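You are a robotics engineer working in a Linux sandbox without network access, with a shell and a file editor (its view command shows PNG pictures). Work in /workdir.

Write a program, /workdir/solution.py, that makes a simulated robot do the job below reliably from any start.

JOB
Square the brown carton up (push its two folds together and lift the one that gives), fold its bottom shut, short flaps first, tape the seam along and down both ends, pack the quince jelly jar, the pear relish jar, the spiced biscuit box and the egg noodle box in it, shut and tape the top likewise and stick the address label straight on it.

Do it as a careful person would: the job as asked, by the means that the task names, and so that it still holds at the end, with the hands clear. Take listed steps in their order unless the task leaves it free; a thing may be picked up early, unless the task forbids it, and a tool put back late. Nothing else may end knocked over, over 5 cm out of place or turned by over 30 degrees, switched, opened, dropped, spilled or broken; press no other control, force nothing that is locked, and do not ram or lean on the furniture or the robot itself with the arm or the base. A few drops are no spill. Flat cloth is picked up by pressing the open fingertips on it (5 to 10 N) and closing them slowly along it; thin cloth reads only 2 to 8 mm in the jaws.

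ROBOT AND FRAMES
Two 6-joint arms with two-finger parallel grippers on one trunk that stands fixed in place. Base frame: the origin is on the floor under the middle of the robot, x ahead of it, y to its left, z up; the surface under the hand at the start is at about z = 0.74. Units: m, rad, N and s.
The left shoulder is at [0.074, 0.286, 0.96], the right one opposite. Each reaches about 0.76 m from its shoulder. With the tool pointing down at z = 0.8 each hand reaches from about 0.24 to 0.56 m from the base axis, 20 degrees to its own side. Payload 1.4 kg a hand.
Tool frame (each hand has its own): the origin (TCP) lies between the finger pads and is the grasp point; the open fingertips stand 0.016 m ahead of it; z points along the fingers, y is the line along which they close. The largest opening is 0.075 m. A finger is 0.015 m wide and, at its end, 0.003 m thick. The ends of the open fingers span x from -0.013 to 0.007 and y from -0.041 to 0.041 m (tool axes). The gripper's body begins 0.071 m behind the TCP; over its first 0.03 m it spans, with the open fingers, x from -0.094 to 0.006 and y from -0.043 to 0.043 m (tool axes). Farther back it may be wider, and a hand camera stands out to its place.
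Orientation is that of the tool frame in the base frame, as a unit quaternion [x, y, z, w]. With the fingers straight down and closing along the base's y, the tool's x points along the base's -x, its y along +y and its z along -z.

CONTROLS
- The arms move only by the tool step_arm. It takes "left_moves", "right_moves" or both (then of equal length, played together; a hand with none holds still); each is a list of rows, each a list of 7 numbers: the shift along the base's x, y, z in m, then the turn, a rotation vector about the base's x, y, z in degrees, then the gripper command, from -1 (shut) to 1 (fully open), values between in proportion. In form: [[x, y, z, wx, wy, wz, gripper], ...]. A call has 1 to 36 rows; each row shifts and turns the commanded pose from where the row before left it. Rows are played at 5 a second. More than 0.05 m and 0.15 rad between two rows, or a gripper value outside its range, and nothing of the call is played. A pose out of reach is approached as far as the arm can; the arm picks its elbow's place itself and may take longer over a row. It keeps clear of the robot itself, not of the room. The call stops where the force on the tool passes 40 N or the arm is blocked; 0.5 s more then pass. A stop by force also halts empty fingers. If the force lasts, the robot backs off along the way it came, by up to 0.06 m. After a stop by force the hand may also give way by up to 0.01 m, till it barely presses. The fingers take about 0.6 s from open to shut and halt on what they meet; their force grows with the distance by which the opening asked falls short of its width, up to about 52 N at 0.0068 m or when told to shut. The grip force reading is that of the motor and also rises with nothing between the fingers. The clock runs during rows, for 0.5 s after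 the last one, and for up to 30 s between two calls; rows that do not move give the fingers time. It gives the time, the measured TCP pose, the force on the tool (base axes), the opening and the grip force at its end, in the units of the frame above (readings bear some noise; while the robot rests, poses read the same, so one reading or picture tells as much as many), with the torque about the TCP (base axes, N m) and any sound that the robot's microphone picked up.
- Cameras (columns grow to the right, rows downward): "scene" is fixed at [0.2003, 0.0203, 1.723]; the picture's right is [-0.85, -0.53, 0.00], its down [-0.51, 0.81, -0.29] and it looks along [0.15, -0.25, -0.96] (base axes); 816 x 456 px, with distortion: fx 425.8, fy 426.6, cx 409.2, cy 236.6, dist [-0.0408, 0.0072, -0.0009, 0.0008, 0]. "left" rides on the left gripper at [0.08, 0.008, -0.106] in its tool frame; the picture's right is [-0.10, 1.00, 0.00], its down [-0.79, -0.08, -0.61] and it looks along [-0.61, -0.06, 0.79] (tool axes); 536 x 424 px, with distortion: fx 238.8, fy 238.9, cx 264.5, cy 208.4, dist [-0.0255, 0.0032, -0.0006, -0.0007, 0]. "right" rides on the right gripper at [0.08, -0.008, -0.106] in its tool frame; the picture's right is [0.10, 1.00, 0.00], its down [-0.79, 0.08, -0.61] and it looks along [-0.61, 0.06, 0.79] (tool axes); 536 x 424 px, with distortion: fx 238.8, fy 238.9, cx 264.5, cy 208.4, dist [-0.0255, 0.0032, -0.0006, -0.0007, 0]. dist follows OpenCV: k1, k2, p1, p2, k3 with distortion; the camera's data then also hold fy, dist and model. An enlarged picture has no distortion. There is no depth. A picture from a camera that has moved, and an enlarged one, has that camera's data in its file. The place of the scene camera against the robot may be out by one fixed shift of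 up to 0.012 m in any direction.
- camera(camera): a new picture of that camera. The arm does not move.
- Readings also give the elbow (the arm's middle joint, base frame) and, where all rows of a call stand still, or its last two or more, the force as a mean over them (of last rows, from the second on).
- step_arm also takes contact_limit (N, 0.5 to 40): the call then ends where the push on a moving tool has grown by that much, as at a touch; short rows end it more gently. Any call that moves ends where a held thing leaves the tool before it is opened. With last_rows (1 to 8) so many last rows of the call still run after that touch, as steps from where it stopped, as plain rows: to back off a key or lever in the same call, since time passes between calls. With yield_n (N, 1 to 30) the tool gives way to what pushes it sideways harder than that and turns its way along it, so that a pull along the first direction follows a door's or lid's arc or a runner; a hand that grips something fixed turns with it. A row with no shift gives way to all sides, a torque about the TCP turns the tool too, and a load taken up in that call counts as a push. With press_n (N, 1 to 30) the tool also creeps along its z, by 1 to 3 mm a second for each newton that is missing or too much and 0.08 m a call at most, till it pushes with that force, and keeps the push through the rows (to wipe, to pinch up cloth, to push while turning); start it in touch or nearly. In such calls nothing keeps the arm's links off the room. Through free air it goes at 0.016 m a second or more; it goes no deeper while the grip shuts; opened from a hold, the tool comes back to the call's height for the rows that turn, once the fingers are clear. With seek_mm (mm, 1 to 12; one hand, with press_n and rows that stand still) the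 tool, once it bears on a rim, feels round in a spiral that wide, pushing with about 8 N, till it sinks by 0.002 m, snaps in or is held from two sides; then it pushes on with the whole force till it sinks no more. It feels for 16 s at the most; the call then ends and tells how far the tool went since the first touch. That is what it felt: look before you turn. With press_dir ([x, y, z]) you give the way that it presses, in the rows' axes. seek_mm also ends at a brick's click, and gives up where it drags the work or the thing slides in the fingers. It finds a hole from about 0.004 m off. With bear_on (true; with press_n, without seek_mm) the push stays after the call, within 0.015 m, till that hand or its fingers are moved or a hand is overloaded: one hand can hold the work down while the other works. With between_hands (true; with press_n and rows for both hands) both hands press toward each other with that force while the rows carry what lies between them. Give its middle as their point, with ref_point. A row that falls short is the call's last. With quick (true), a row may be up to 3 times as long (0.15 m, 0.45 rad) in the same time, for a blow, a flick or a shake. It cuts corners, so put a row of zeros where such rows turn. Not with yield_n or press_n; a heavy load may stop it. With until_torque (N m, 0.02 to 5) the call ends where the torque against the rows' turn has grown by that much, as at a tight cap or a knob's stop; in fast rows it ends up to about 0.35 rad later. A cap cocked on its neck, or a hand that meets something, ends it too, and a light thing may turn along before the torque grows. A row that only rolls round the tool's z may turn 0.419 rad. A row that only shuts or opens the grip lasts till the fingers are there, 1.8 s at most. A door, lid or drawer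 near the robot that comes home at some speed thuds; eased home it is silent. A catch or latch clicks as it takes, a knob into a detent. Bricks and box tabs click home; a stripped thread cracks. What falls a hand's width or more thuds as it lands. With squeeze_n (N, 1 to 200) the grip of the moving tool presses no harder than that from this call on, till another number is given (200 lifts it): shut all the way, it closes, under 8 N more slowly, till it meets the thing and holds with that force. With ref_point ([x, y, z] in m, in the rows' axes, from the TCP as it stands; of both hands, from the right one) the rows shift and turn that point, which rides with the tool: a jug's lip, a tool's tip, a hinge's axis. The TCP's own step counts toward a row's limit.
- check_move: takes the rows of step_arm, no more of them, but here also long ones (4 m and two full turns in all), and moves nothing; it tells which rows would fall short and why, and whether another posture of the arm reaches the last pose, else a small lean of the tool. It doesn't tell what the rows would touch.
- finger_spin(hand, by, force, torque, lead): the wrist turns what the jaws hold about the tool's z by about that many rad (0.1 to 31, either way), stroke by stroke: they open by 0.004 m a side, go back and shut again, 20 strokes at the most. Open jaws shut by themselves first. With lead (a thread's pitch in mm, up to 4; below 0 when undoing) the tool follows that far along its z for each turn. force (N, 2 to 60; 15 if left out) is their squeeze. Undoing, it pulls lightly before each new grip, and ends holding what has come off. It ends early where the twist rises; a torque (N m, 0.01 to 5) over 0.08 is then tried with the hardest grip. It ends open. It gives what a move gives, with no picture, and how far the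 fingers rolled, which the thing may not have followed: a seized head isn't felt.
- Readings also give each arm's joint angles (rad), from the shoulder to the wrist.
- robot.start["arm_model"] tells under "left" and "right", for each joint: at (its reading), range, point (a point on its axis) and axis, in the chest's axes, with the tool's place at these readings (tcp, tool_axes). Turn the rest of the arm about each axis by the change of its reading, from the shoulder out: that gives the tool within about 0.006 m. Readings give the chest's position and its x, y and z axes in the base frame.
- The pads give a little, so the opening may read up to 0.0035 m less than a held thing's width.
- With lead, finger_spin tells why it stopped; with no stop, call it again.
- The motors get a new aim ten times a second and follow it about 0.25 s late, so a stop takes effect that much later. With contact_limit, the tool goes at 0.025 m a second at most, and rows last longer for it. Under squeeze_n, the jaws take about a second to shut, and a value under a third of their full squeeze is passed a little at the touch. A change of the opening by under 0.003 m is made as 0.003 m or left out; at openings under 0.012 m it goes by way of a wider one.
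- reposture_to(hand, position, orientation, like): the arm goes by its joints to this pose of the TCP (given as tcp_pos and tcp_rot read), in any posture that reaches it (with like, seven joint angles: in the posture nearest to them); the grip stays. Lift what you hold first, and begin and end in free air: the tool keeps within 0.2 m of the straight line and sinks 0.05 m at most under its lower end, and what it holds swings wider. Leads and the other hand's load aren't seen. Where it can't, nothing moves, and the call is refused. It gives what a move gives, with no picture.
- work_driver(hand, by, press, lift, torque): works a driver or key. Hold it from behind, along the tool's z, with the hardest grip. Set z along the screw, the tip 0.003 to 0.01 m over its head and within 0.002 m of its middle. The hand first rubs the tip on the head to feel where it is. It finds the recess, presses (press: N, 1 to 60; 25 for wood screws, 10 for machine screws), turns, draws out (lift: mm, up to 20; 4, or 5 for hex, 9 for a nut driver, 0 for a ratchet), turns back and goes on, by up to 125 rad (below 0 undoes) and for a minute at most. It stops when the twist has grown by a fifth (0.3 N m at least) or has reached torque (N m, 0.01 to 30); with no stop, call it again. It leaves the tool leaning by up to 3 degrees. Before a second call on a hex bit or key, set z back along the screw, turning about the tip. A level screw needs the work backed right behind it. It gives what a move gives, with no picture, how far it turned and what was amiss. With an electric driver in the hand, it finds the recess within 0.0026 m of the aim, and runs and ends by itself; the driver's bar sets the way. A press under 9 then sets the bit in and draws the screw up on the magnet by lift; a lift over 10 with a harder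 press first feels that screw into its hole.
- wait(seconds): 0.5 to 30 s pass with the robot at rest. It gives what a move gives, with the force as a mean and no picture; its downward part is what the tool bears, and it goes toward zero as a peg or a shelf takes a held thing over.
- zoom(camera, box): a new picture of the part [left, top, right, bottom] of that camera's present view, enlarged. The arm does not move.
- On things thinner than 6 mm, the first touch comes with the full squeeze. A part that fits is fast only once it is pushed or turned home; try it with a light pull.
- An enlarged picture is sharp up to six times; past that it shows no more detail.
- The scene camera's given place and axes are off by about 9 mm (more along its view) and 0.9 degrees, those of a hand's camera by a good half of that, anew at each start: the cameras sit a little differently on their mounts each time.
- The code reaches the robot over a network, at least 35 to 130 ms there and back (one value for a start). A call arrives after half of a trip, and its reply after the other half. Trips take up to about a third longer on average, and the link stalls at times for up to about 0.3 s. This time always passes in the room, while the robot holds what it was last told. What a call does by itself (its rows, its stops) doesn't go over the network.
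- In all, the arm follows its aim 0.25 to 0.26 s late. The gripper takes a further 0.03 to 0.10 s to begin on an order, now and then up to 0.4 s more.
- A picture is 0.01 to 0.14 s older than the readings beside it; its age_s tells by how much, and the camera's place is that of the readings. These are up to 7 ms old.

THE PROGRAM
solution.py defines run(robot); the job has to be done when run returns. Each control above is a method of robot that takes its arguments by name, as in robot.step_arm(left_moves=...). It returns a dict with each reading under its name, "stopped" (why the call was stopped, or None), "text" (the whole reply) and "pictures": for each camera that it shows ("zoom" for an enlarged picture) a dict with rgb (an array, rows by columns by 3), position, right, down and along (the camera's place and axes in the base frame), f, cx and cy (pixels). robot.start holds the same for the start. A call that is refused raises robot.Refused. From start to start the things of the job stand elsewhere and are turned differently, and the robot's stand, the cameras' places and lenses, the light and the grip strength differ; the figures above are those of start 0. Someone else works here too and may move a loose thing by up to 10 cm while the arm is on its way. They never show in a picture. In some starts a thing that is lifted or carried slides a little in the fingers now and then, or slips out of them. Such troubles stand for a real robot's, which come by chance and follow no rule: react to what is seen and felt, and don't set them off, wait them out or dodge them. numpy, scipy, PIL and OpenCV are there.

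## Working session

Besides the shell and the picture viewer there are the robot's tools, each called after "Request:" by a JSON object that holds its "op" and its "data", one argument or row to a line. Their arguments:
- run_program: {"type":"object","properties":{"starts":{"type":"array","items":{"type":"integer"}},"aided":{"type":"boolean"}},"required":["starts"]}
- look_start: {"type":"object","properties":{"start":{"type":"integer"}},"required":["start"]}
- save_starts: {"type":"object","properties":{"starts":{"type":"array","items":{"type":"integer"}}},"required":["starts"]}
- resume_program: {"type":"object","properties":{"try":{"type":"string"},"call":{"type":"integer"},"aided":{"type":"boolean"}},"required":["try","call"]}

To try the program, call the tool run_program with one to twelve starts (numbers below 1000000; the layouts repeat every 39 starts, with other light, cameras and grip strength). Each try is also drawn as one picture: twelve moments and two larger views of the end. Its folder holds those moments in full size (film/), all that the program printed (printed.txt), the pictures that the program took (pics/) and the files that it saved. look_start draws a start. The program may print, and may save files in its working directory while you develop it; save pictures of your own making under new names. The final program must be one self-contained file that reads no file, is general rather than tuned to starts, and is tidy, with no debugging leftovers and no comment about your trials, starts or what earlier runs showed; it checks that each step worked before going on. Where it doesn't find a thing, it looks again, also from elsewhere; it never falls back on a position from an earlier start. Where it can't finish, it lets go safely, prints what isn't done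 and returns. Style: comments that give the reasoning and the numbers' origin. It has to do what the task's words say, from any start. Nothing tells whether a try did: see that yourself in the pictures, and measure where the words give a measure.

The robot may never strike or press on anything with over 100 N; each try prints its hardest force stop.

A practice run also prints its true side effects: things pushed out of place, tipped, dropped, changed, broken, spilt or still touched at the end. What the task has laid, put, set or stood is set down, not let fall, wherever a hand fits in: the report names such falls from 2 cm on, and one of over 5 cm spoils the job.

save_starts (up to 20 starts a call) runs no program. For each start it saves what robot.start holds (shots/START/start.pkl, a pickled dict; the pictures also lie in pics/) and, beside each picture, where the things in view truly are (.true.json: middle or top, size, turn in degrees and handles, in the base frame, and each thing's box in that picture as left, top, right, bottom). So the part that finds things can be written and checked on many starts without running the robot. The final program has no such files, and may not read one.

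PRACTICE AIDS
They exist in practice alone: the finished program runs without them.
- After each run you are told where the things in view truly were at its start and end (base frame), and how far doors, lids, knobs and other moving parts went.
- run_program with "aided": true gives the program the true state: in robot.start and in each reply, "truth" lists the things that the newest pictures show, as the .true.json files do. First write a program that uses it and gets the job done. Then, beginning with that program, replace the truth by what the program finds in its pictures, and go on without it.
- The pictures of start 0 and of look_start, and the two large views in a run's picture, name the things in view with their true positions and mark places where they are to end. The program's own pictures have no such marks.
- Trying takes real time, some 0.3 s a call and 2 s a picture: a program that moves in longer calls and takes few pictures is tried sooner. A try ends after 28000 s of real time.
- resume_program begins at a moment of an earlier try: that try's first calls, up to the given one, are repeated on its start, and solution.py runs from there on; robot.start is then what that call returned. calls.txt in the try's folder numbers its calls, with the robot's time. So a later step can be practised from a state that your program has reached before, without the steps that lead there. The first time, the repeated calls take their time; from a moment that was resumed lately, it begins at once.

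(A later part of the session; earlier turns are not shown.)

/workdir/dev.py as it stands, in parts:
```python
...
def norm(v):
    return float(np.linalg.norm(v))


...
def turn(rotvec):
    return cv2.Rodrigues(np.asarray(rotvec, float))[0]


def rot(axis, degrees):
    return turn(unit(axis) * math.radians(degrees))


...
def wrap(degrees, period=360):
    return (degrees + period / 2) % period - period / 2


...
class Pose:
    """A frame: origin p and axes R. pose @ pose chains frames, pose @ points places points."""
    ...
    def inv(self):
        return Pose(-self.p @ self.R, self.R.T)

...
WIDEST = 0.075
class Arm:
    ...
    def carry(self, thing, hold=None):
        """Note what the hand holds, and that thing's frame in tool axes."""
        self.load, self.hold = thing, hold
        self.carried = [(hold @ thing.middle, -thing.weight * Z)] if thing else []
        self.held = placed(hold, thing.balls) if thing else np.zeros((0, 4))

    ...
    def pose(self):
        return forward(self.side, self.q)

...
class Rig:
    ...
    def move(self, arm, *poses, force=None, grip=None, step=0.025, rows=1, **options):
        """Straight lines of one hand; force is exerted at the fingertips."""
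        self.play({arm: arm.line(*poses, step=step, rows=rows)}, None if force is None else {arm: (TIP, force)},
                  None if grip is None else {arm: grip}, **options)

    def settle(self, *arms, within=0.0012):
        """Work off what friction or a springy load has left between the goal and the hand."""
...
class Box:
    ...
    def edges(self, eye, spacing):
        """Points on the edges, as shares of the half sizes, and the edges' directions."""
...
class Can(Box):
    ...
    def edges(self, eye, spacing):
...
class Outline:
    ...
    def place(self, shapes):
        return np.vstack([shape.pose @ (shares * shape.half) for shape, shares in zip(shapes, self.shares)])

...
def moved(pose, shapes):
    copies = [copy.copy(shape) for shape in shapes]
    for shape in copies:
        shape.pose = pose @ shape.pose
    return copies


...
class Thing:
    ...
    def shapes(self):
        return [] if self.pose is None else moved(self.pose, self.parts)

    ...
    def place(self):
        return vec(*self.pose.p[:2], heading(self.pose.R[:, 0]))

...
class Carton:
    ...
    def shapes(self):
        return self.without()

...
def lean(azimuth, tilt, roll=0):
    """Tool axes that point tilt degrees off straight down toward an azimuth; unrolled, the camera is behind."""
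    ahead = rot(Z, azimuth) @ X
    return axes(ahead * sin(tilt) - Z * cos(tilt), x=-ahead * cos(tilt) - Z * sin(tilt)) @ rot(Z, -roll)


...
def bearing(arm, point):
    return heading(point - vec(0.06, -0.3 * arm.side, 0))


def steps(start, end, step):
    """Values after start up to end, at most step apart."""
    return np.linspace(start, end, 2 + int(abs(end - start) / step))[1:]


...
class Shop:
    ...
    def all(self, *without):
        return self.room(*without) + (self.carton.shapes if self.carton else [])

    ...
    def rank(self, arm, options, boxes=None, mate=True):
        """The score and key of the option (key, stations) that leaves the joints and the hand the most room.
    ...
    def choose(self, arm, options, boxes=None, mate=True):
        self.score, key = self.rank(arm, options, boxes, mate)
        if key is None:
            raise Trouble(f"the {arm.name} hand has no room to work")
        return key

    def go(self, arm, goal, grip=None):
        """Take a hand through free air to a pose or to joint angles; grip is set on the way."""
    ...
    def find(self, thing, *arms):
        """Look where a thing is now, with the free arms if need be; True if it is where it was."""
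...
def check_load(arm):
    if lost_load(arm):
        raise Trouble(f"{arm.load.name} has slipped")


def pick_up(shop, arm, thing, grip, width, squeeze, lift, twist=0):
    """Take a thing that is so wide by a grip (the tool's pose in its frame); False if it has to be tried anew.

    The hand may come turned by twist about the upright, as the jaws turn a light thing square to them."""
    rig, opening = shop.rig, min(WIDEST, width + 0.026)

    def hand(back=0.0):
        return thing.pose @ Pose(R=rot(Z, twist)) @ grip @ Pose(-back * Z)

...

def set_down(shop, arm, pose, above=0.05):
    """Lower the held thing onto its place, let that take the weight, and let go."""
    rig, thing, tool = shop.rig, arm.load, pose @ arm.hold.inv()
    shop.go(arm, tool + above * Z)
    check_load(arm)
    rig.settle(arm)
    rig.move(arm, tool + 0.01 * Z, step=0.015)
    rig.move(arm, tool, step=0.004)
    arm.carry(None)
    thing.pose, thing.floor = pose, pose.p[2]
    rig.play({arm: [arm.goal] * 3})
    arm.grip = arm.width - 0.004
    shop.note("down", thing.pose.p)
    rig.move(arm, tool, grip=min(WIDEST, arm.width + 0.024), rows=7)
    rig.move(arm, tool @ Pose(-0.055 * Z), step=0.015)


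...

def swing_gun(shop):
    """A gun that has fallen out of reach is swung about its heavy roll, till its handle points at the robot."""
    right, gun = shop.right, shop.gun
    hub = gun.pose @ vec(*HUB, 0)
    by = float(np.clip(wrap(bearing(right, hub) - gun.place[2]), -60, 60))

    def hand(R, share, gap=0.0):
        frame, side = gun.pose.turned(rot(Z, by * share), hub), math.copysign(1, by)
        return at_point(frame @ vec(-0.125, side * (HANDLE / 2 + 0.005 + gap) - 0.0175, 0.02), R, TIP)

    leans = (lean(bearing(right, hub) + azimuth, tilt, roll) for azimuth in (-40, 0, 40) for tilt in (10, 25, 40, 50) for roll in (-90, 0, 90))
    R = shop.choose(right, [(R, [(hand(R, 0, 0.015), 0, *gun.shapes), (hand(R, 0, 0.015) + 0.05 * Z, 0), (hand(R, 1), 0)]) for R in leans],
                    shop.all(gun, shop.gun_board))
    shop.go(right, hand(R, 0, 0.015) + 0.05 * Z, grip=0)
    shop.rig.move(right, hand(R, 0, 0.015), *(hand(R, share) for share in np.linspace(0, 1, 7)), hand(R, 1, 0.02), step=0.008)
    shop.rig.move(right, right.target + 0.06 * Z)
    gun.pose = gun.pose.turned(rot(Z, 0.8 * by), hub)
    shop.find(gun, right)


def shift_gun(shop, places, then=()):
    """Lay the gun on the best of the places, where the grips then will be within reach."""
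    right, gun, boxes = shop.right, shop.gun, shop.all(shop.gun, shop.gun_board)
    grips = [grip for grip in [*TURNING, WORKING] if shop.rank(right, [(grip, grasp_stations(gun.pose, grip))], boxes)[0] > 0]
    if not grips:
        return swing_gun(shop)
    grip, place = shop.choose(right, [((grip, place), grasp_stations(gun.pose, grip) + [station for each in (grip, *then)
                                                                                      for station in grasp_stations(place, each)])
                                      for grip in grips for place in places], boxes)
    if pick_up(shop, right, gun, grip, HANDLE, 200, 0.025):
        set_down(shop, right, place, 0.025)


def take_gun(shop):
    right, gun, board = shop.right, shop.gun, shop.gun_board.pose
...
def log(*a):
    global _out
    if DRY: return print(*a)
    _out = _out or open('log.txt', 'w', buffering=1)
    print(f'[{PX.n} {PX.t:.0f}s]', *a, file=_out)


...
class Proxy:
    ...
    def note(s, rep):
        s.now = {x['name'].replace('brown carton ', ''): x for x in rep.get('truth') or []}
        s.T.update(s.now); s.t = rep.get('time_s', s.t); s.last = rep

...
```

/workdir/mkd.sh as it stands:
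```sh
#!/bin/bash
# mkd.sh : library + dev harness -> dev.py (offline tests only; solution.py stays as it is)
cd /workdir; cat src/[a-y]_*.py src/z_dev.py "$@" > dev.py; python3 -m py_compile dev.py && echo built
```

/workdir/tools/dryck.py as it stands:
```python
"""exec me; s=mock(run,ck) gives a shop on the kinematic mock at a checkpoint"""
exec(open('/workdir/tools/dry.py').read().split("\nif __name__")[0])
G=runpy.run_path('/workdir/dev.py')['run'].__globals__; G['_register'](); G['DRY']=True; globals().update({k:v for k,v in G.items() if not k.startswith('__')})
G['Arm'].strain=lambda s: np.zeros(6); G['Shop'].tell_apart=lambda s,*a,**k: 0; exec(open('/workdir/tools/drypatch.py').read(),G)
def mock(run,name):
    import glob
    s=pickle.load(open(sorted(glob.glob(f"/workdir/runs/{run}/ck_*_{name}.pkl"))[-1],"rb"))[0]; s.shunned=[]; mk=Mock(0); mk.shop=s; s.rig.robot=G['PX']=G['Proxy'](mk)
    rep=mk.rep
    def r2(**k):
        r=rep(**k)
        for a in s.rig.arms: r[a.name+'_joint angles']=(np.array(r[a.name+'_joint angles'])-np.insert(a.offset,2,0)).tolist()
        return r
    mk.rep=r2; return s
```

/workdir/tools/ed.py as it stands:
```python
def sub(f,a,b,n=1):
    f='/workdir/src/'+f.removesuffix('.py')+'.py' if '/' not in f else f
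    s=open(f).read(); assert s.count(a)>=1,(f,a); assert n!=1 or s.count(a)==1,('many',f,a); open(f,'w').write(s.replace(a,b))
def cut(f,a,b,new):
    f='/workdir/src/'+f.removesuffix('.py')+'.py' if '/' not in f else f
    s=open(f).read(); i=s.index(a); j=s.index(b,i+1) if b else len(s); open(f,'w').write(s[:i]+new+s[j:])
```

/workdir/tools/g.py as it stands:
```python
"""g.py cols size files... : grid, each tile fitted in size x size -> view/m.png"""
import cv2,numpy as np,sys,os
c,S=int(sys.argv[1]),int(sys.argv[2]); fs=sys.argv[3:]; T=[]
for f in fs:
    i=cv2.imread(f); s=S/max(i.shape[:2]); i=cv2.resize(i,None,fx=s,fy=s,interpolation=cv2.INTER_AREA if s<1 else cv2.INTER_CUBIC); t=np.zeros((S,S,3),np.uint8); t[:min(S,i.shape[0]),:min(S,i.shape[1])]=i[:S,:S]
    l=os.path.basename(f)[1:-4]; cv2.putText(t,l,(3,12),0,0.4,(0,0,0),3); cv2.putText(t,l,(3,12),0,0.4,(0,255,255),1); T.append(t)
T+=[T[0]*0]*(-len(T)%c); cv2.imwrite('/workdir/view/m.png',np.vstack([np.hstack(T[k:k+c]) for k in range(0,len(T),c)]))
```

```bash
cd /workdir && for r in 053_start16 055_start93 056_start109; do echo "== $r"; grep -n -A12 -B7 "held thing" runs/$r/log.txt | grep -E "FIND the tape|STOP|NOTE grip|NOTE down|choose" | cut -c1-170; done; ls runs/055_start93 | grep -E "^k0(24|25|26|46|47)"; grep -l swing_gun runs/05*/log.txt; grep -h swing_gun runs/05*/log.txt | cut -c1-200
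```

```text
== 053_start16
265-[798 1181s] FIND the tape gun q=0.50 [ 0.453 -0.572 35.245] moved [-1.  6.  0.] <take_gun:1975>
266-[802 1188s] FIND the tape gun q=0.46 [ 0.453 -0.573 35.457] moved [ 0. -1.  0.] <pick_up:1905>
267-[813 1200s] NOTE grip  l: F=[-0.7  0.8 -7.2] err=[ 2.  1. -0.] w=0.0378 r: F=[-1.   0.5  1.7] err=[-0. -2. -3.] w=0.0218  C=[0.349, -0.287, 0.792] yaw=89 tilt=90 bbf=
270:[816 1205s]    STOP stopped in row 7 (right hand): the held thing left the tool; the commanded pose is now the measured one <go:1311 bring_gun:2019>
== 055_start93
62-[234 417s] FIND the tape gun q=0.42 [ 0.463 -0.594 12.075] moved [-0.  3.  0.] <take_gun:2074>
63-[234 417s] choose r 1.40 #74/180 az=12 tilt=15 x=[-0.9 -0.2 -0.3] 0.0s  <shift_gun:2061>
64-[238 424s] FIND the tape gun q=0.42 [ 0.463 -0.598  9.979] moved [-0. -4. -2.] <pick_up:2002>
65-[248 437s] NOTE grip  l: F=[-1.4  3.2 -6.5] err=[ 4. -5. -1.] w=0.0381 r: F=[0.1 0.2 0.2] err=[ 1. -0. -0.] w=0.0219  C=[0.355, -0.282, 0.859] yaw=-88 tilt=90 bbf=87 b
66:[251 441s]    STOP stopped in row 4 (right hand): the held thing left the tool; the commanded pose is now the measured one <go:1331 set_down:2031>
72-[261 459s] choose l 1.40 #34/60 az=-59 tilt=60 x=[-0.3  0.4 -0.9] 0.0s  <face:1367>
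75-[267 466s] choose l 1.40 #19/60 az=-66 tilt=45 x=[-0.3  0.6 -0.7] 0.0s  <face:1367>
79-[279 480s] FIND the tape gun q=0.48 [ 0.463 -0.61  11.035] moved [25.  2. -1.] <take_gun:2074>
138-[431 740s] choose l 1.37 #208/540 az=-81 tilt=60 x=[-1.  -0.2 -0. ] 0.2s  <choose_both:2224>
142-[451 770s] FIND the tape gun q=0.50 [ 0.371 -0.636 30.563] moved [-3.  2.  1.] <take_gun:2074>
143-[455 778s] FIND the tape gun q=0.53 [ 0.372 -0.64  29.746] moved [ 1. -4. -1.] <pick_up:2002>
144-[463 788s] NOTE grip  l: F=[-0.2  0.2  0.2] err=[-0.  1. -4.] w=0.0000 r: F=[-0.3  0.2  1. ] err=[-2.  1. -2.] w=0.0219  C=[0.507, -0.28, 0.859] yaw=95 tilt=90 bbf=90
145:[466 794s]    STOP stopped in row 6 (right hand): the held thing left the tool; the commanded pose is now the measured one <go:1331 tape_end:2193>
151-[474 807s] choose l 1.40 #34/60 az=-58 tilt=60 x=[-0.3  0.4 -0.9] 0.0s  <face:1367>
154-[480 814s] choose l 1.40 #19/60 az=-66 tilt=45 x=[-0.3  0.6 -0.7] 0.0s  <face:1367>
158-[492 827s] choose r 1.40 #28/60 az=-42 tilt=30 x=[-0.6  0.6 -0.5] 0.0s  <face:1367>
== 056_start109
300-[954 1507s] choose l 1.21 #306/540 az=-60 tilt=60 x=[-0.3  0.4 -0.9] 0.3s  <choose_both:2272>
304-[973 1539s] FIND the tape gun q=0.51 [ 0.444 -0.452 55.751] moved [-1. -4.  1.] <take_gun:2122>
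305-[976 1546s] FIND the tape gun q=0.59 [ 0.446 -0.454 53.675] moved [ 2. -2. -2.] <pick_up:2029>
306-[984 1556s] NOTE grip  l: F=[-0.4  0.9  0.9] err=[ 4. -2. -0.] w=0.0000 r: F=[-0.4 -0.1  1.2] err=[-1.  1. -2.] w=0.0217  C=[0.487, -0.122, 0.792] yaw=-92 tilt=90 btf
307:[986 1559s]    STOP stopped in row 6 (right hand): the held thing left the tool; the commanded pose is now the measured one <pick_up:2046 take_gun:2128>
313-[994 1572s] choose l 1.40 #19/60 az=-69 tilt=45 x=[-0.3  0.7 -0.7] 0.0s  <face:1388>
315-[1002 1586s] FIND the tape gun q=0.52 [ 0.456 -0.476 59.599] moved [ -1. -28.   5.] <take_gun:2122>
316-[1004 1589s] FIND the tape gun q=0.66 [ 0.457 -0.48  58.18 ] moved [ 1. -3. -1.] <pick_up:2029>
317-[1015 1601s] NOTE grip  l: F=[ 0.1 -0.1  0.2] err=[-1. -2.  1.] w=0.0141 r: F=[-0.2  0.1  1.4] err=[-1.  1. -2.] w=0.0217  C=[0.487, -0.122, 0.792] yaw=-92 tilt=90 bb
318-[1018 1609s] choose l 1.34 #9/24 az=-90 tilt=45 x=[-1. -0.  0.] 0.0s  <brace:2224>
k0248_grip.jpg
k0252_trouble.jpg
k0261_fit.jpg
k0265_fit.jpg
k0463_grip.jpg
k0467_trouble.jpg
k0474_fit.jpg
k0478_fit.jpg
```

```bash
cd /workdir && sed -n 145,175p runs/055_start93/log.txt | grep -v "^\[.*SEE" | cut -c1-220; sed -n 270,280p runs/053_start16/log.txt | cut -c1-200; python3 tools/g.py 4 420 runs/055_start93/k0463_grip.jpg runs/055_start93/k0467_trouble.jpg runs/053_start16/k0813_grip.jpg $(ls runs/053_start16/k08*trouble.jpg | head -1); ls runs/057_start203/pics | tail -30 | tr '\n' ' '
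```

```text
[466 794s]    STOP stopped in row 6 (right hand): the held thing left the tool; the commanded pose is now the measured one <go:1331 tape_end:2193>
[466 794s] TROUBLE  grip is None else {arm: grip}) |     ~~~~~~~~~~~~~^^^^^^^^^^^^^^^^^^^^^^^^^^^^^^^^^^^^^^^^^^^^^^^^^^^^^^^^^^ |   File "solution.py", line 348, in play |     raise Stopped(reply["stopped"] or "a pose w
[467 794s] NOTE trouble  l: F=[-0.  0.  0.] err=[0. 0. 0.] w=0.0000 r: F=[ 0. -0. -0.] err=[0. 0. 0.] w=0.0000  C=[0.507, -0.28, 0.859] yaw=95 tilt=90 bbf=90 bw=90 fbf=90 rbf=90 rtf=-0 rw=90
[469 797s]    AIM left [ 0.  0.  0.  0. -0. -0.] time_s: 796.7 left_tcp_pos: [0.4162, -0.1268, 0.9268] left_tcp_rot: [-0.1, 0.852, -0.507, 0.085] lef
[471 804s]    AIM right [ 0.  -2.1 -1.2 -1.7 -1.1  1.1] time_s: 803.7 left_tcp_pos: [0.1963, 0.4987, 1.0388] left_tcp_rot: [-0.46, 0.877, 0.064, 0.123] left
[474 807s] choose l 1.40 #34/60 az=-58 tilt=60 x=[-0.3  0.4 -0.9] 0.0s  <face:1367>
[479 814s] FIND the biscuit box q=0.89 [ 0.441  0.021 87.801] moved [ 0.  0. -1.] <find_goods:2489>
[480 814s] choose l 1.40 #19/60 az=-66 tilt=45 x=[-0.3  0.6 -0.7] 0.0s  <face:1367>
[483 818s] FIND the noodle box q=0.62 [ 0.435 -0.089 87.207] moved [-1. -1.  0.] <find_goods:2489>
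[485 818s] FIND a jar q=0.47 [ 0.35  -0.075  0.   ] moved [ 1. -1.  0.] <find_goods:2489>
[487 818s] FIND a jar q=0.41 [0.355 0.021 0.   ] moved [0. 0. 0.] <find_goods:2489>
[492 827s] choose r 1.40 #28/60 az=-42 tilt=30 x=[-0.6  0.6 -0.5] 0.0s  <face:1367>
[495 831s] FIND the tape gun q=0.44 [ 0.416 -0.703 37.395] moved [-21. -66. -13.] <take_gun:2074>
[495 831s]   WHY s0:far, s1:far, s2:far <shift_gun:2061>
[495 831s]   WHY s0:far, s1:far, s2:far <shift_gun:2061>
[495 831s]   WHY s0:far, s1:far, s2:far <shift_gun:2061>
[495 831s] TROUBLE ^^^^^^^^^^^^^^^^^^^^^^^^^^ |   File "solution.py", line 2889, in _choose |     try: key = _choose0(self, arm, options, *a, **k) |                ~~~~~~~~^^^^^^^^^^^^^^^^^^^^^^^^^^^^^ |   File "solution
[496 831s] NOTE trouble  l: F=[-0.   0.  -0.1] err=[ 0. -0.  0.] w=0.0140 r: F=[-0.4  0.1  0.6] err=[ 2. -1. -2.] w=0.0000  C=[0.507, -0.28, 0.859] yaw=95 tilt=90 bbf=90 btf=0 bw=90 fbf=90 lbf=90 ltf=0 lw=90
[501 840s] choose l 1.40 #34/60 az=-59 tilt=60 x=[-0.3  0.4 -0.9] 0.0s  <face:1367>
[506 847s] FIND the biscuit box q=0.88 [ 0.441  0.021 88.309] moved [-0.  0.  1.] <find_goods:2489>
[507 847s] choose l 1.40 #19/60 az=-66 tilt=45 x=[-0.3  0.6 -0.7] 0.0s  <face:1367>
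[510 850s] FIND the noodle box q=0.72 [ 0.435 -0.088 87.268] moved [0. 0. 0.] <find_goods:2489>
[512 850s] FIND a jar q=0.50 [ 0.35  -0.075  0.   ] moved [0. 0. 0.] <find_goods:2489>
[514 850s] FIND a jar q=0.43 [0.355 0.022 0.   ] moved [0. 1. 0.] <find_goods:2489>
[519 860s] FIND the tape gun q=0.44 [ 0.416 -0.703 37.739] moved [-0.  0.  0.] <take_gun:2074>
[519 860s]   WHY s0:far, s1:far, s2:far <shift_gun:2061>
[519 860s]   WHY s0:far, s1:far, s2:far <shift_gun:2061>
[816 1205s]    STOP stopped in row 7 (right hand): the held thing left the tool; the commanded pose is now the measured one <go:1311 bring_gun:2019>
[816 1205s] Traceback (most recent call last):
  File "solution.py", line 2632, in run_stages
    try: stage(shop)
         ~~~~~^^^^^^
  File "solution.py", line 2035, in tape_seam
    bring_gun(shop, start, ON_TOP + 0.02, TOP_LEAN)
    ~~~~~~~~~^^^^^^^^^^^^^^^^^^^^^^^^^^^^^^^^^^^^^^
  File "solution.py", line 2019, in bring_gun
    shop.go(shop.right, gun_hand(shop, x, z, tilt))
    ~~~~~~~^^^^^^^^^^^^^^^^^^^^^^^^^^^^^^^^^^^^^^^^
971_zoom.json 971_zoom.png 972_right.json 972_right.png 976_zoom.json 976_zoom.png 977_right.json 977_right.png 979_zoom.json 979_zoom.png 980_left.json 980_left.png 981_right.json 981_right.png 985_zoom.json 985_zoom.png 987_zoom.json 987_zoom.png 988_right.json 988_right.png 992_zoom.json 992_zoom.png 993_right.json 993_right.png 996_zoom.json 996_zoom.png 997_left.json 997_left.png 998_right.json 998_right.png ls: cannot access 'runs/053_start16/k08*trouble.jpg': No such file or directory
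```

View /workdir/view/m.png

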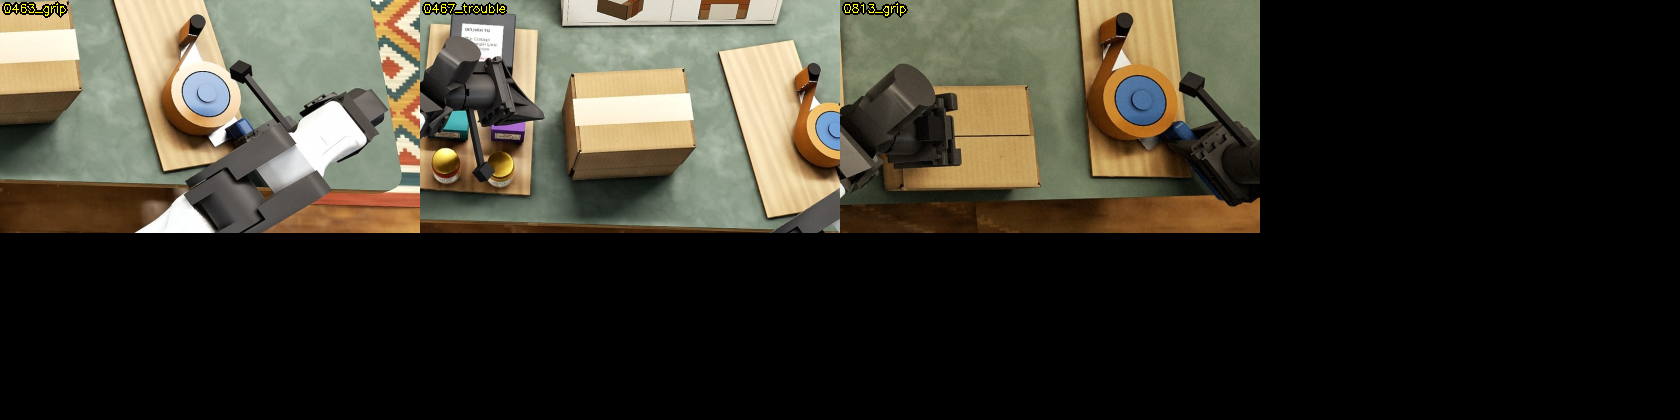

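```bash
cd /workdir && python3 - <<'E'
exec(open('/workdir/tools/ed.py').read())
cut('j_tape','def pick_up(','def set_down(','''def close_on(shop, arm, thing, grip, width, squeeze):
    """Shut a hand on a thing that is so wide, with a grip (the tool's pose in its frame); False if the thing has moved."""
    rig = shop.rig

    def hand(back=0.0):
        return thing.pose @ grip @ Pose(-back * Z)

    shop.go(arm, hand(0.055), grip=min(WIDEST, width + 0.026))
    if not shop.find(thing, arm):
        return False
    if norm(arm.pose.p - hand().p) > 0.07:
        shop.go(arm, hand(0.055))
    rig.move(arm, hand(0.03), step=0.015)
    rig.settle(arm)
    rig.move(arm, hand(), step=0.01)
    rig.settle(arm)
    # Shut at full speed, a finger that meets the thing first would strike it.
    rig.move(arm, arm.target, grip=width - 0.004, rows=7, squeeze_n=squeeze)
    rig.move(arm, arm.target, grip=0, rows=3)
    shop.note("grip", thing.pose.p)
    return True


def open_from(shop, arm, thing, width):
    shop.rig.move(arm, arm.target, grip=min(WIDEST, width + 0.026), rows=5)
    shop.rig.move(arm, arm.target @ Pose(-0.055 * Z), step=0.015)
    shop.find(thing, arm)


def pick_up(shop, arm, thing, grip, width, squeeze, lift, twist=0):
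    """Grip a thing and lift it; False if that has to be tried anew.

    The hand may come turned by twist about the upright, as the jaws turn a light thing square to them."""
    twisted = Pose(R=rot(Z, twist)) @ grip
    if not close_on(shop, arm, thing, twisted, width, squeeze):
        return False
    if abs(arm.width - width) >= 0.006:
        open_from(shop, arm, thing, width)
        return False
    # The jaws centre it and turn it square to them; the hand's other errors stay.
    hand = thing.pose @ twisted
    arm.carry(thing, grip.inv() + (arm.pose.inv() @ hand.p) * (1, 0, 1))
    arm.source, arm.girth, thing.pose = hand @ grip.inv(), arm.width, None
    shop.rig.move(arm, arm.target, rows=2)
    shop.rig.move(arm, arm.target + lift * Z, step=0.012)
    check_load(arm)
    return True


''')
cut('j_tape','def swing_gun(','def shift_gun(','''def swing_gun(shop):
    """A gun that has fallen out of reach is swung about its heavy roll, till its handle points at the robot.

    To get there, the hand leans across the handle, and holds it by its edges; it comes square to it on the way."""
    right, gun, width = shop.right, shop.gun, 0.032
    by = float(np.clip(wrap(bearing(right, gun.pose.p) - gun.place[2]), -60, 60))

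    def grip(key, share=0.0):
        along, askew, R = key
        return Pose((along, -0.0175, 0.03), turn((1 - share) * math.copysign(1, by) * np.radians(askew)) @ R)

    def swung(share):
        return gun.pose @ Pose(R=rot(Z, by * share))

    def stations(key):
        return [(gun.pose @ grip(key), width + 0.026, *gun.shapes[1:]), (gun.pose @ grip(key) @ Pose(-0.055 * Z), width + 0.026),
                *((swung(share) @ grip(key, share), width) for share in (0.5, 1)), (swung(1) @ grip(key, 1) @ Pose(-0.055 * Z), width)]

    boxes, keys = shop.all(gun, shop.gun_board), []
    for askew in ((0, 0, 0), (15, 0, 0), (15, 0, 15), (25, 0, 15), (33, 0, 20), (40, 0, 25)):
        keys += [(along, askew, lean(0, tilt, roll)) for along in (-0.065, -0.09, -0.13) for tilt in range(-45, 46, 15) for roll in (0, 180)]
        options = [(key, stations(key)) for key in keys]
        if shop.rank(right, options, boxes)[0] > 0.6:
            break
    key = shop.choose(right, options, boxes)
    log('SWING', round(by), key[:2], key[2][:, 2].round(2), key[2][:, 0].round(2))
    if close_on(shop, right, gun, grip(key), width, 20):
        shop.rig.move(right, *(swung(share) @ grip(key, share) for share in steps(0, 1, 0.1)), step=0.012)
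        gun.pose = swung(1)
        shop.note("swung", gun.pose.p)
        open_from(shop, right, gun, width)


''')
E
./mkd.sh; export OMP_NUM_THREADS=1; time python3 /tmp/gunmc.py; python3 /tmp/gunmc.py -v 0.526 -0.73 55
```

```text
built
                            -90      -60      -30        0       30       55       80      110      140      180
(0.42, -0.55)   r=0.44     0/9.0    0/1.4    0/1.4    0/1.4    0/9.0    0/9.0    1/0.6    1/1.2    1/0.1    1/1.2
(0.5, -0.5)     r=0.48         x    0/1.0    0/1.4    0/1.4    0/9.0    0/9.0    1/0.7    1/1.2    2/0.6    1/1.1
(0.58, -0.5)    r=0.56     0/1.3    0/1.1    0/1.4    0/1.4    0/1.4    1/1.4    1/1.0       F0       F0       F0
(0.5, -0.6)     r=0.53     0/9.0    0/1.4    0/1.4    0/1.4    0/9.0    1/1.2       F1       F0       F0       F0
(0.58, -0.6)    r=0.60        F0    0/1.4    0/1.4    0/1.4    1/1.4    1/1.2       F0       F0       F0       F0
(0.42, -0.72)   r=0.55     0/1.4    0/1.4    0/1.4    0/1.4    1/1.3    1/1.0       F0       F0   2/-0.3       F0
(0.48, -0.72)   r=0.59     0/1.4    0/1.4    0/1.4    0/1.4    1/1.3    1/1.2       F0       F0       F0       F0
(0.526, -0.73)  r=0.63     0/1.4    0/1.4    0/1.4    1/1.4    1/1.3    2/0.6       F0       F0       F0       F0
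(0.58, -0.72)   r=0.67     1/1.3    0/1.4    0/1.4    1/1.3    1/1.2       F0       F0       F0       F0       F0
(0.64, -0.55)   r=0.63    1/-0.1    0/1.1    0/1.4    0/1.4    1/1.4    1/1.2       F0       F0       F0       F0
(0.35, -0.62)   r=0.43     0/1.4    0/1.4    0/1.4    0/1.4    0/1.4    0/9.0    1/1.3    1/1.2    1/1.2    0/9.0
Counter({'ok': 77, 'ERR the right hand has no room to work': 30, 'x': 1, 'ERR the right hand cannot reach [ 0.46 -0.67  0.85]': 1, 'ERR the right hand cannot reach [ 0.55 -0.51  0.85]': 1})
choose r 0.60 #222/252 az=2 tilt=64 x=[-0.3 -0.7 -0.6] 0.0s s0:touch-1 0.007, s0:J3 0.18, s0:touch0 0.015 <swing_gun:2184>
SWING -60 (-0.065, (40, 0, 25)) [ 0.71  0.   -0.71] [-0.71  0.   -0.71]
NOTE grip  l: F=[0. 0. 0.] err=[0. 0. 0.] w=0.0400 r: F=[0. 0. 0.] err=[-0.  0. -0.] w=0.0030 
NOTE swung  l: F=[0. 0. 0.] err=[0. 0. 0.] w=0.0400 r: F=[0. 0. 0.] err=[-0.  0. -0.] w=0.0030 
choose r 1.38 #38/42 az=-5 tilt=30 x=[-0.9  0.1 -0.5] 0.0s  <swing_gun:2184>
SWING -40 (-0.13, (0, 0, 0)) [ 0.5   0.   -0.87] [-0.87  0.   -0.5 ]
NOTE grip  l: F=[0. 0. 0.] err=[0. 0. 0.] w=0.0400 r: F=[0. 0. 0.] err=[-0.  0. -0.] w=0.0030 
NOTE swung  l: F=[0. 0. 0.] err=[0. 0. 0.] w=0.0400 r: F=[0. 0. 0.] err=[-0.  0. -0.] w=0.0030 
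choose r 1.38 #19/60 az=-45 tilt=30 x=[-0.6  0.6 -0.5] 0.0s  <shift_gun:2199>
NOTE grip  l: F=[0. 0. 0.] err=[0. 0. 0.] w=0.0400 r: F=[0. 0. 0.] err=[-0.  0. -0.] w=0.0240 
   LOW 0.03
NOTE down  l: F=[0. 0. 0.] err=[0. 0. 0.] w=0.0400 r: F=[0. 0. 0.] err=[-0.  0. -0.] w=0.0240 
NOTE grip  l: F=[0. 0. 0.] err=[0. 0. 0.] w=0.0400 r: F=[0. 0. 0.] err=[-0.  0. -0.] w=0.0240 

((0.526, -0.73, 55.0), 'ok', 2, 0.6)
real	0m20.228s
user	0m39.290s
sys	0m0.236s
```

```bash
cd /workdir && python3 - <<'E'
exec(open('/workdir/tools/ed.py').read())
cut('j_tape','def swing_gun(','def shift_gun(','''def swing_gun(shop):
    """A gun that has fallen out of reach is swung about its heavy roll, till its handle points at the robot.

    To get there, the hand leans across the handle, as little as it can, and holds it by its edges."""
    right, gun, width = shop.right, shop.gun, 0.032
    to_go = wrap(bearing(right, gun.pose.p) - gun.place[2])

    def swung(by):
        return gun.pose @ Pose(R=rot(Z, by))

    def stations(grip, by):
        return [(gun.pose @ grip, width + 0.026, *gun.shapes[1:]),
                *((swung(angle) @ grip @ Pose(-back * Z), width + 0.026) for angle, back in ((0, 0.055), (by, 0), (by, 0.055)))]

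    boxes, options = shop.all(gun, shop.gun_board), []
    for across in (0, 15, 25, 33, 40):
        for along, askew, tilt, roll, most in itertools.product((-0.06, -0.08, -0.13), (0, 20, -20), range(-45, 46, 15), (0, 180), (60, 35)):
            grip = Pose((along, -0.0175, 0.03), rot(X, math.copysign(across, to_go)) @ lean(askew, tilt, roll))
            by = float(np.clip(to_go, -most, most))
            options.append(((grip, by), stations(grip, by)))
        if shop.rank(right, options, boxes)[0] > 0.6:
            break
    grip, by = shop.choose(right, options, boxes)
    log('SWING', round(by), across, grip.p[0], grip.R[:, 2].round(2), grip.R[:, 1].round(2))
    if close_on(shop, right, gun, grip, width, 20):
        shop.rig.move(right, *(swung(angle) @ grip for angle in steps(0, by, 6)), step=0.012)
        gun.pose = swung(by)
        shop.note("swung", gun.pose.p)
        open_from(shop, right, gun, width)


''')
E
./mkd.sh; export OMP_NUM_THREADS=1; time python3 /tmp/gunmc.py; python3 /tmp/gunmc.py -v 0.526 -0.73 55 | grep -v NOTE;  python3 /tmp/gunmc.py -v 0.5 -0.6 110 | grep -v NOTE
```

```text
built
                            -90      -60      -30        0       30       55       80      110      140      180
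(0.42, -0.55)   r=0.44     0/9.0    0/1.4    0/1.4    0/1.4    0/9.0    0/9.0    1/1.4    1/1.3    1/0.1    1/1.4
(0.5, -0.5)     r=0.48         x    0/1.0    0/1.4    0/1.4    0/9.0    0/9.0    1/1.2    2/1.1    3/1.0    2/1.1
(0.58, -0.5)    r=0.56     0/1.3    0/1.1    0/1.4    0/1.4    0/1.4    1/1.2    2/1.2    2/0.9   3/-0.4       F0
(0.5, -0.6)     r=0.53     0/9.0    0/1.4    0/1.4    0/1.4    0/9.0    1/1.4    2/1.0    2/1.0    3/0.5    3/1.1
(0.58, -0.6)    r=0.60        F0    0/1.4    0/1.4    0/1.4    1/1.3    1/1.2    2/1.0       F0       F0       F0
(0.42, -0.72)   r=0.55     0/1.4    0/1.4    0/1.4    0/1.4    1/0.8    2/1.2    2/0.9    2/0.6    3/0.9    2/0.6
(0.48, -0.72)   r=0.59     0/1.4    0/1.4    0/1.4    0/1.4    1/1.4    2/0.6    3/0.6       F0       F0    2/1.0
(0.526, -0.73)  r=0.63     0/1.4    0/1.4    0/1.4    1/1.4    2/1.1    2/1.0       F0       F0       F0    3/0.9
(0.58, -0.72)   r=0.67     1/1.4    0/1.4    0/1.4    1/1.4    1/1.3       F0       F0       F0       F0   3/-0.3
(0.64, -0.55)   r=0.63    1/-0.1    0/1.1    0/1.4    0/1.4    1/1.3    1/1.2    2/0.3       F0       F0       F0
(0.35, -0.62)   r=0.43     0/1.4    0/1.4    0/1.4    0/1.4    0/1.4    0/9.0    1/1.4    1/1.3    1/1.3    0/9.0
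Counter({'ok': 92, 'ERR the right hand has no room to work': 16, 'x': 1, 'ERR the right hand cannot reach [ 0.55 -0.51  0.85]': 1})
choose r 0.97 #1103/1260 az=-58 tilt=42 x=[ 0.7  0.7 -0.2] 0.1s  <swing_gun:2182>
SWING -35 40 -0.08 [-0.26 -0.62 -0.74] [-0.   -0.77  0.64]
choose r 1.36 #496/504 az=-20 tilt=38 x=[-0.8 -0.1 -0.6] 0.0s  <swing_gun:2182>
SWING -60 15 -0.13 [ 0.47 -0.39 -0.79] [ 0.34  0.91 -0.24]
choose r 1.38 #19/60 az=-40 tilt=30 x=[-0.7  0.6 -0.5] 0.0s  <shift_gun:2197>
   LOW 0.03

((0.526, -0.73, 55.0), 'ok', 2, 0.97)
choose r 1.03 #258/504 az=-46 tilt=33 x=[-0.2  0.9 -0.5] 0.0s  <swing_gun:2182>
SWING -60 15 -0.06 [-0.5  -0.22 -0.84] [-0.   -0.97  0.26]
choose r 1.40 #496/504 az=10 tilt=38 x=[-0.6 -0.5 -0.6] 0.0s  <swing_gun:2182>
SWING -60 15 -0.13 [ 0.47 -0.39 -0.79] [ 0.34  0.91 -0.24]
choose r 1.40 #19/120 az=-10 tilt=15 x=[-1.   0.2 -0.3] 0.0s  <shift_gun:2197>
   LOW 0.015

((0.5, -0.6, 110.0), 'ok', 2, 1.03)
real	0m32.590s
user	1m3.732s
sys	0m0.171s
```

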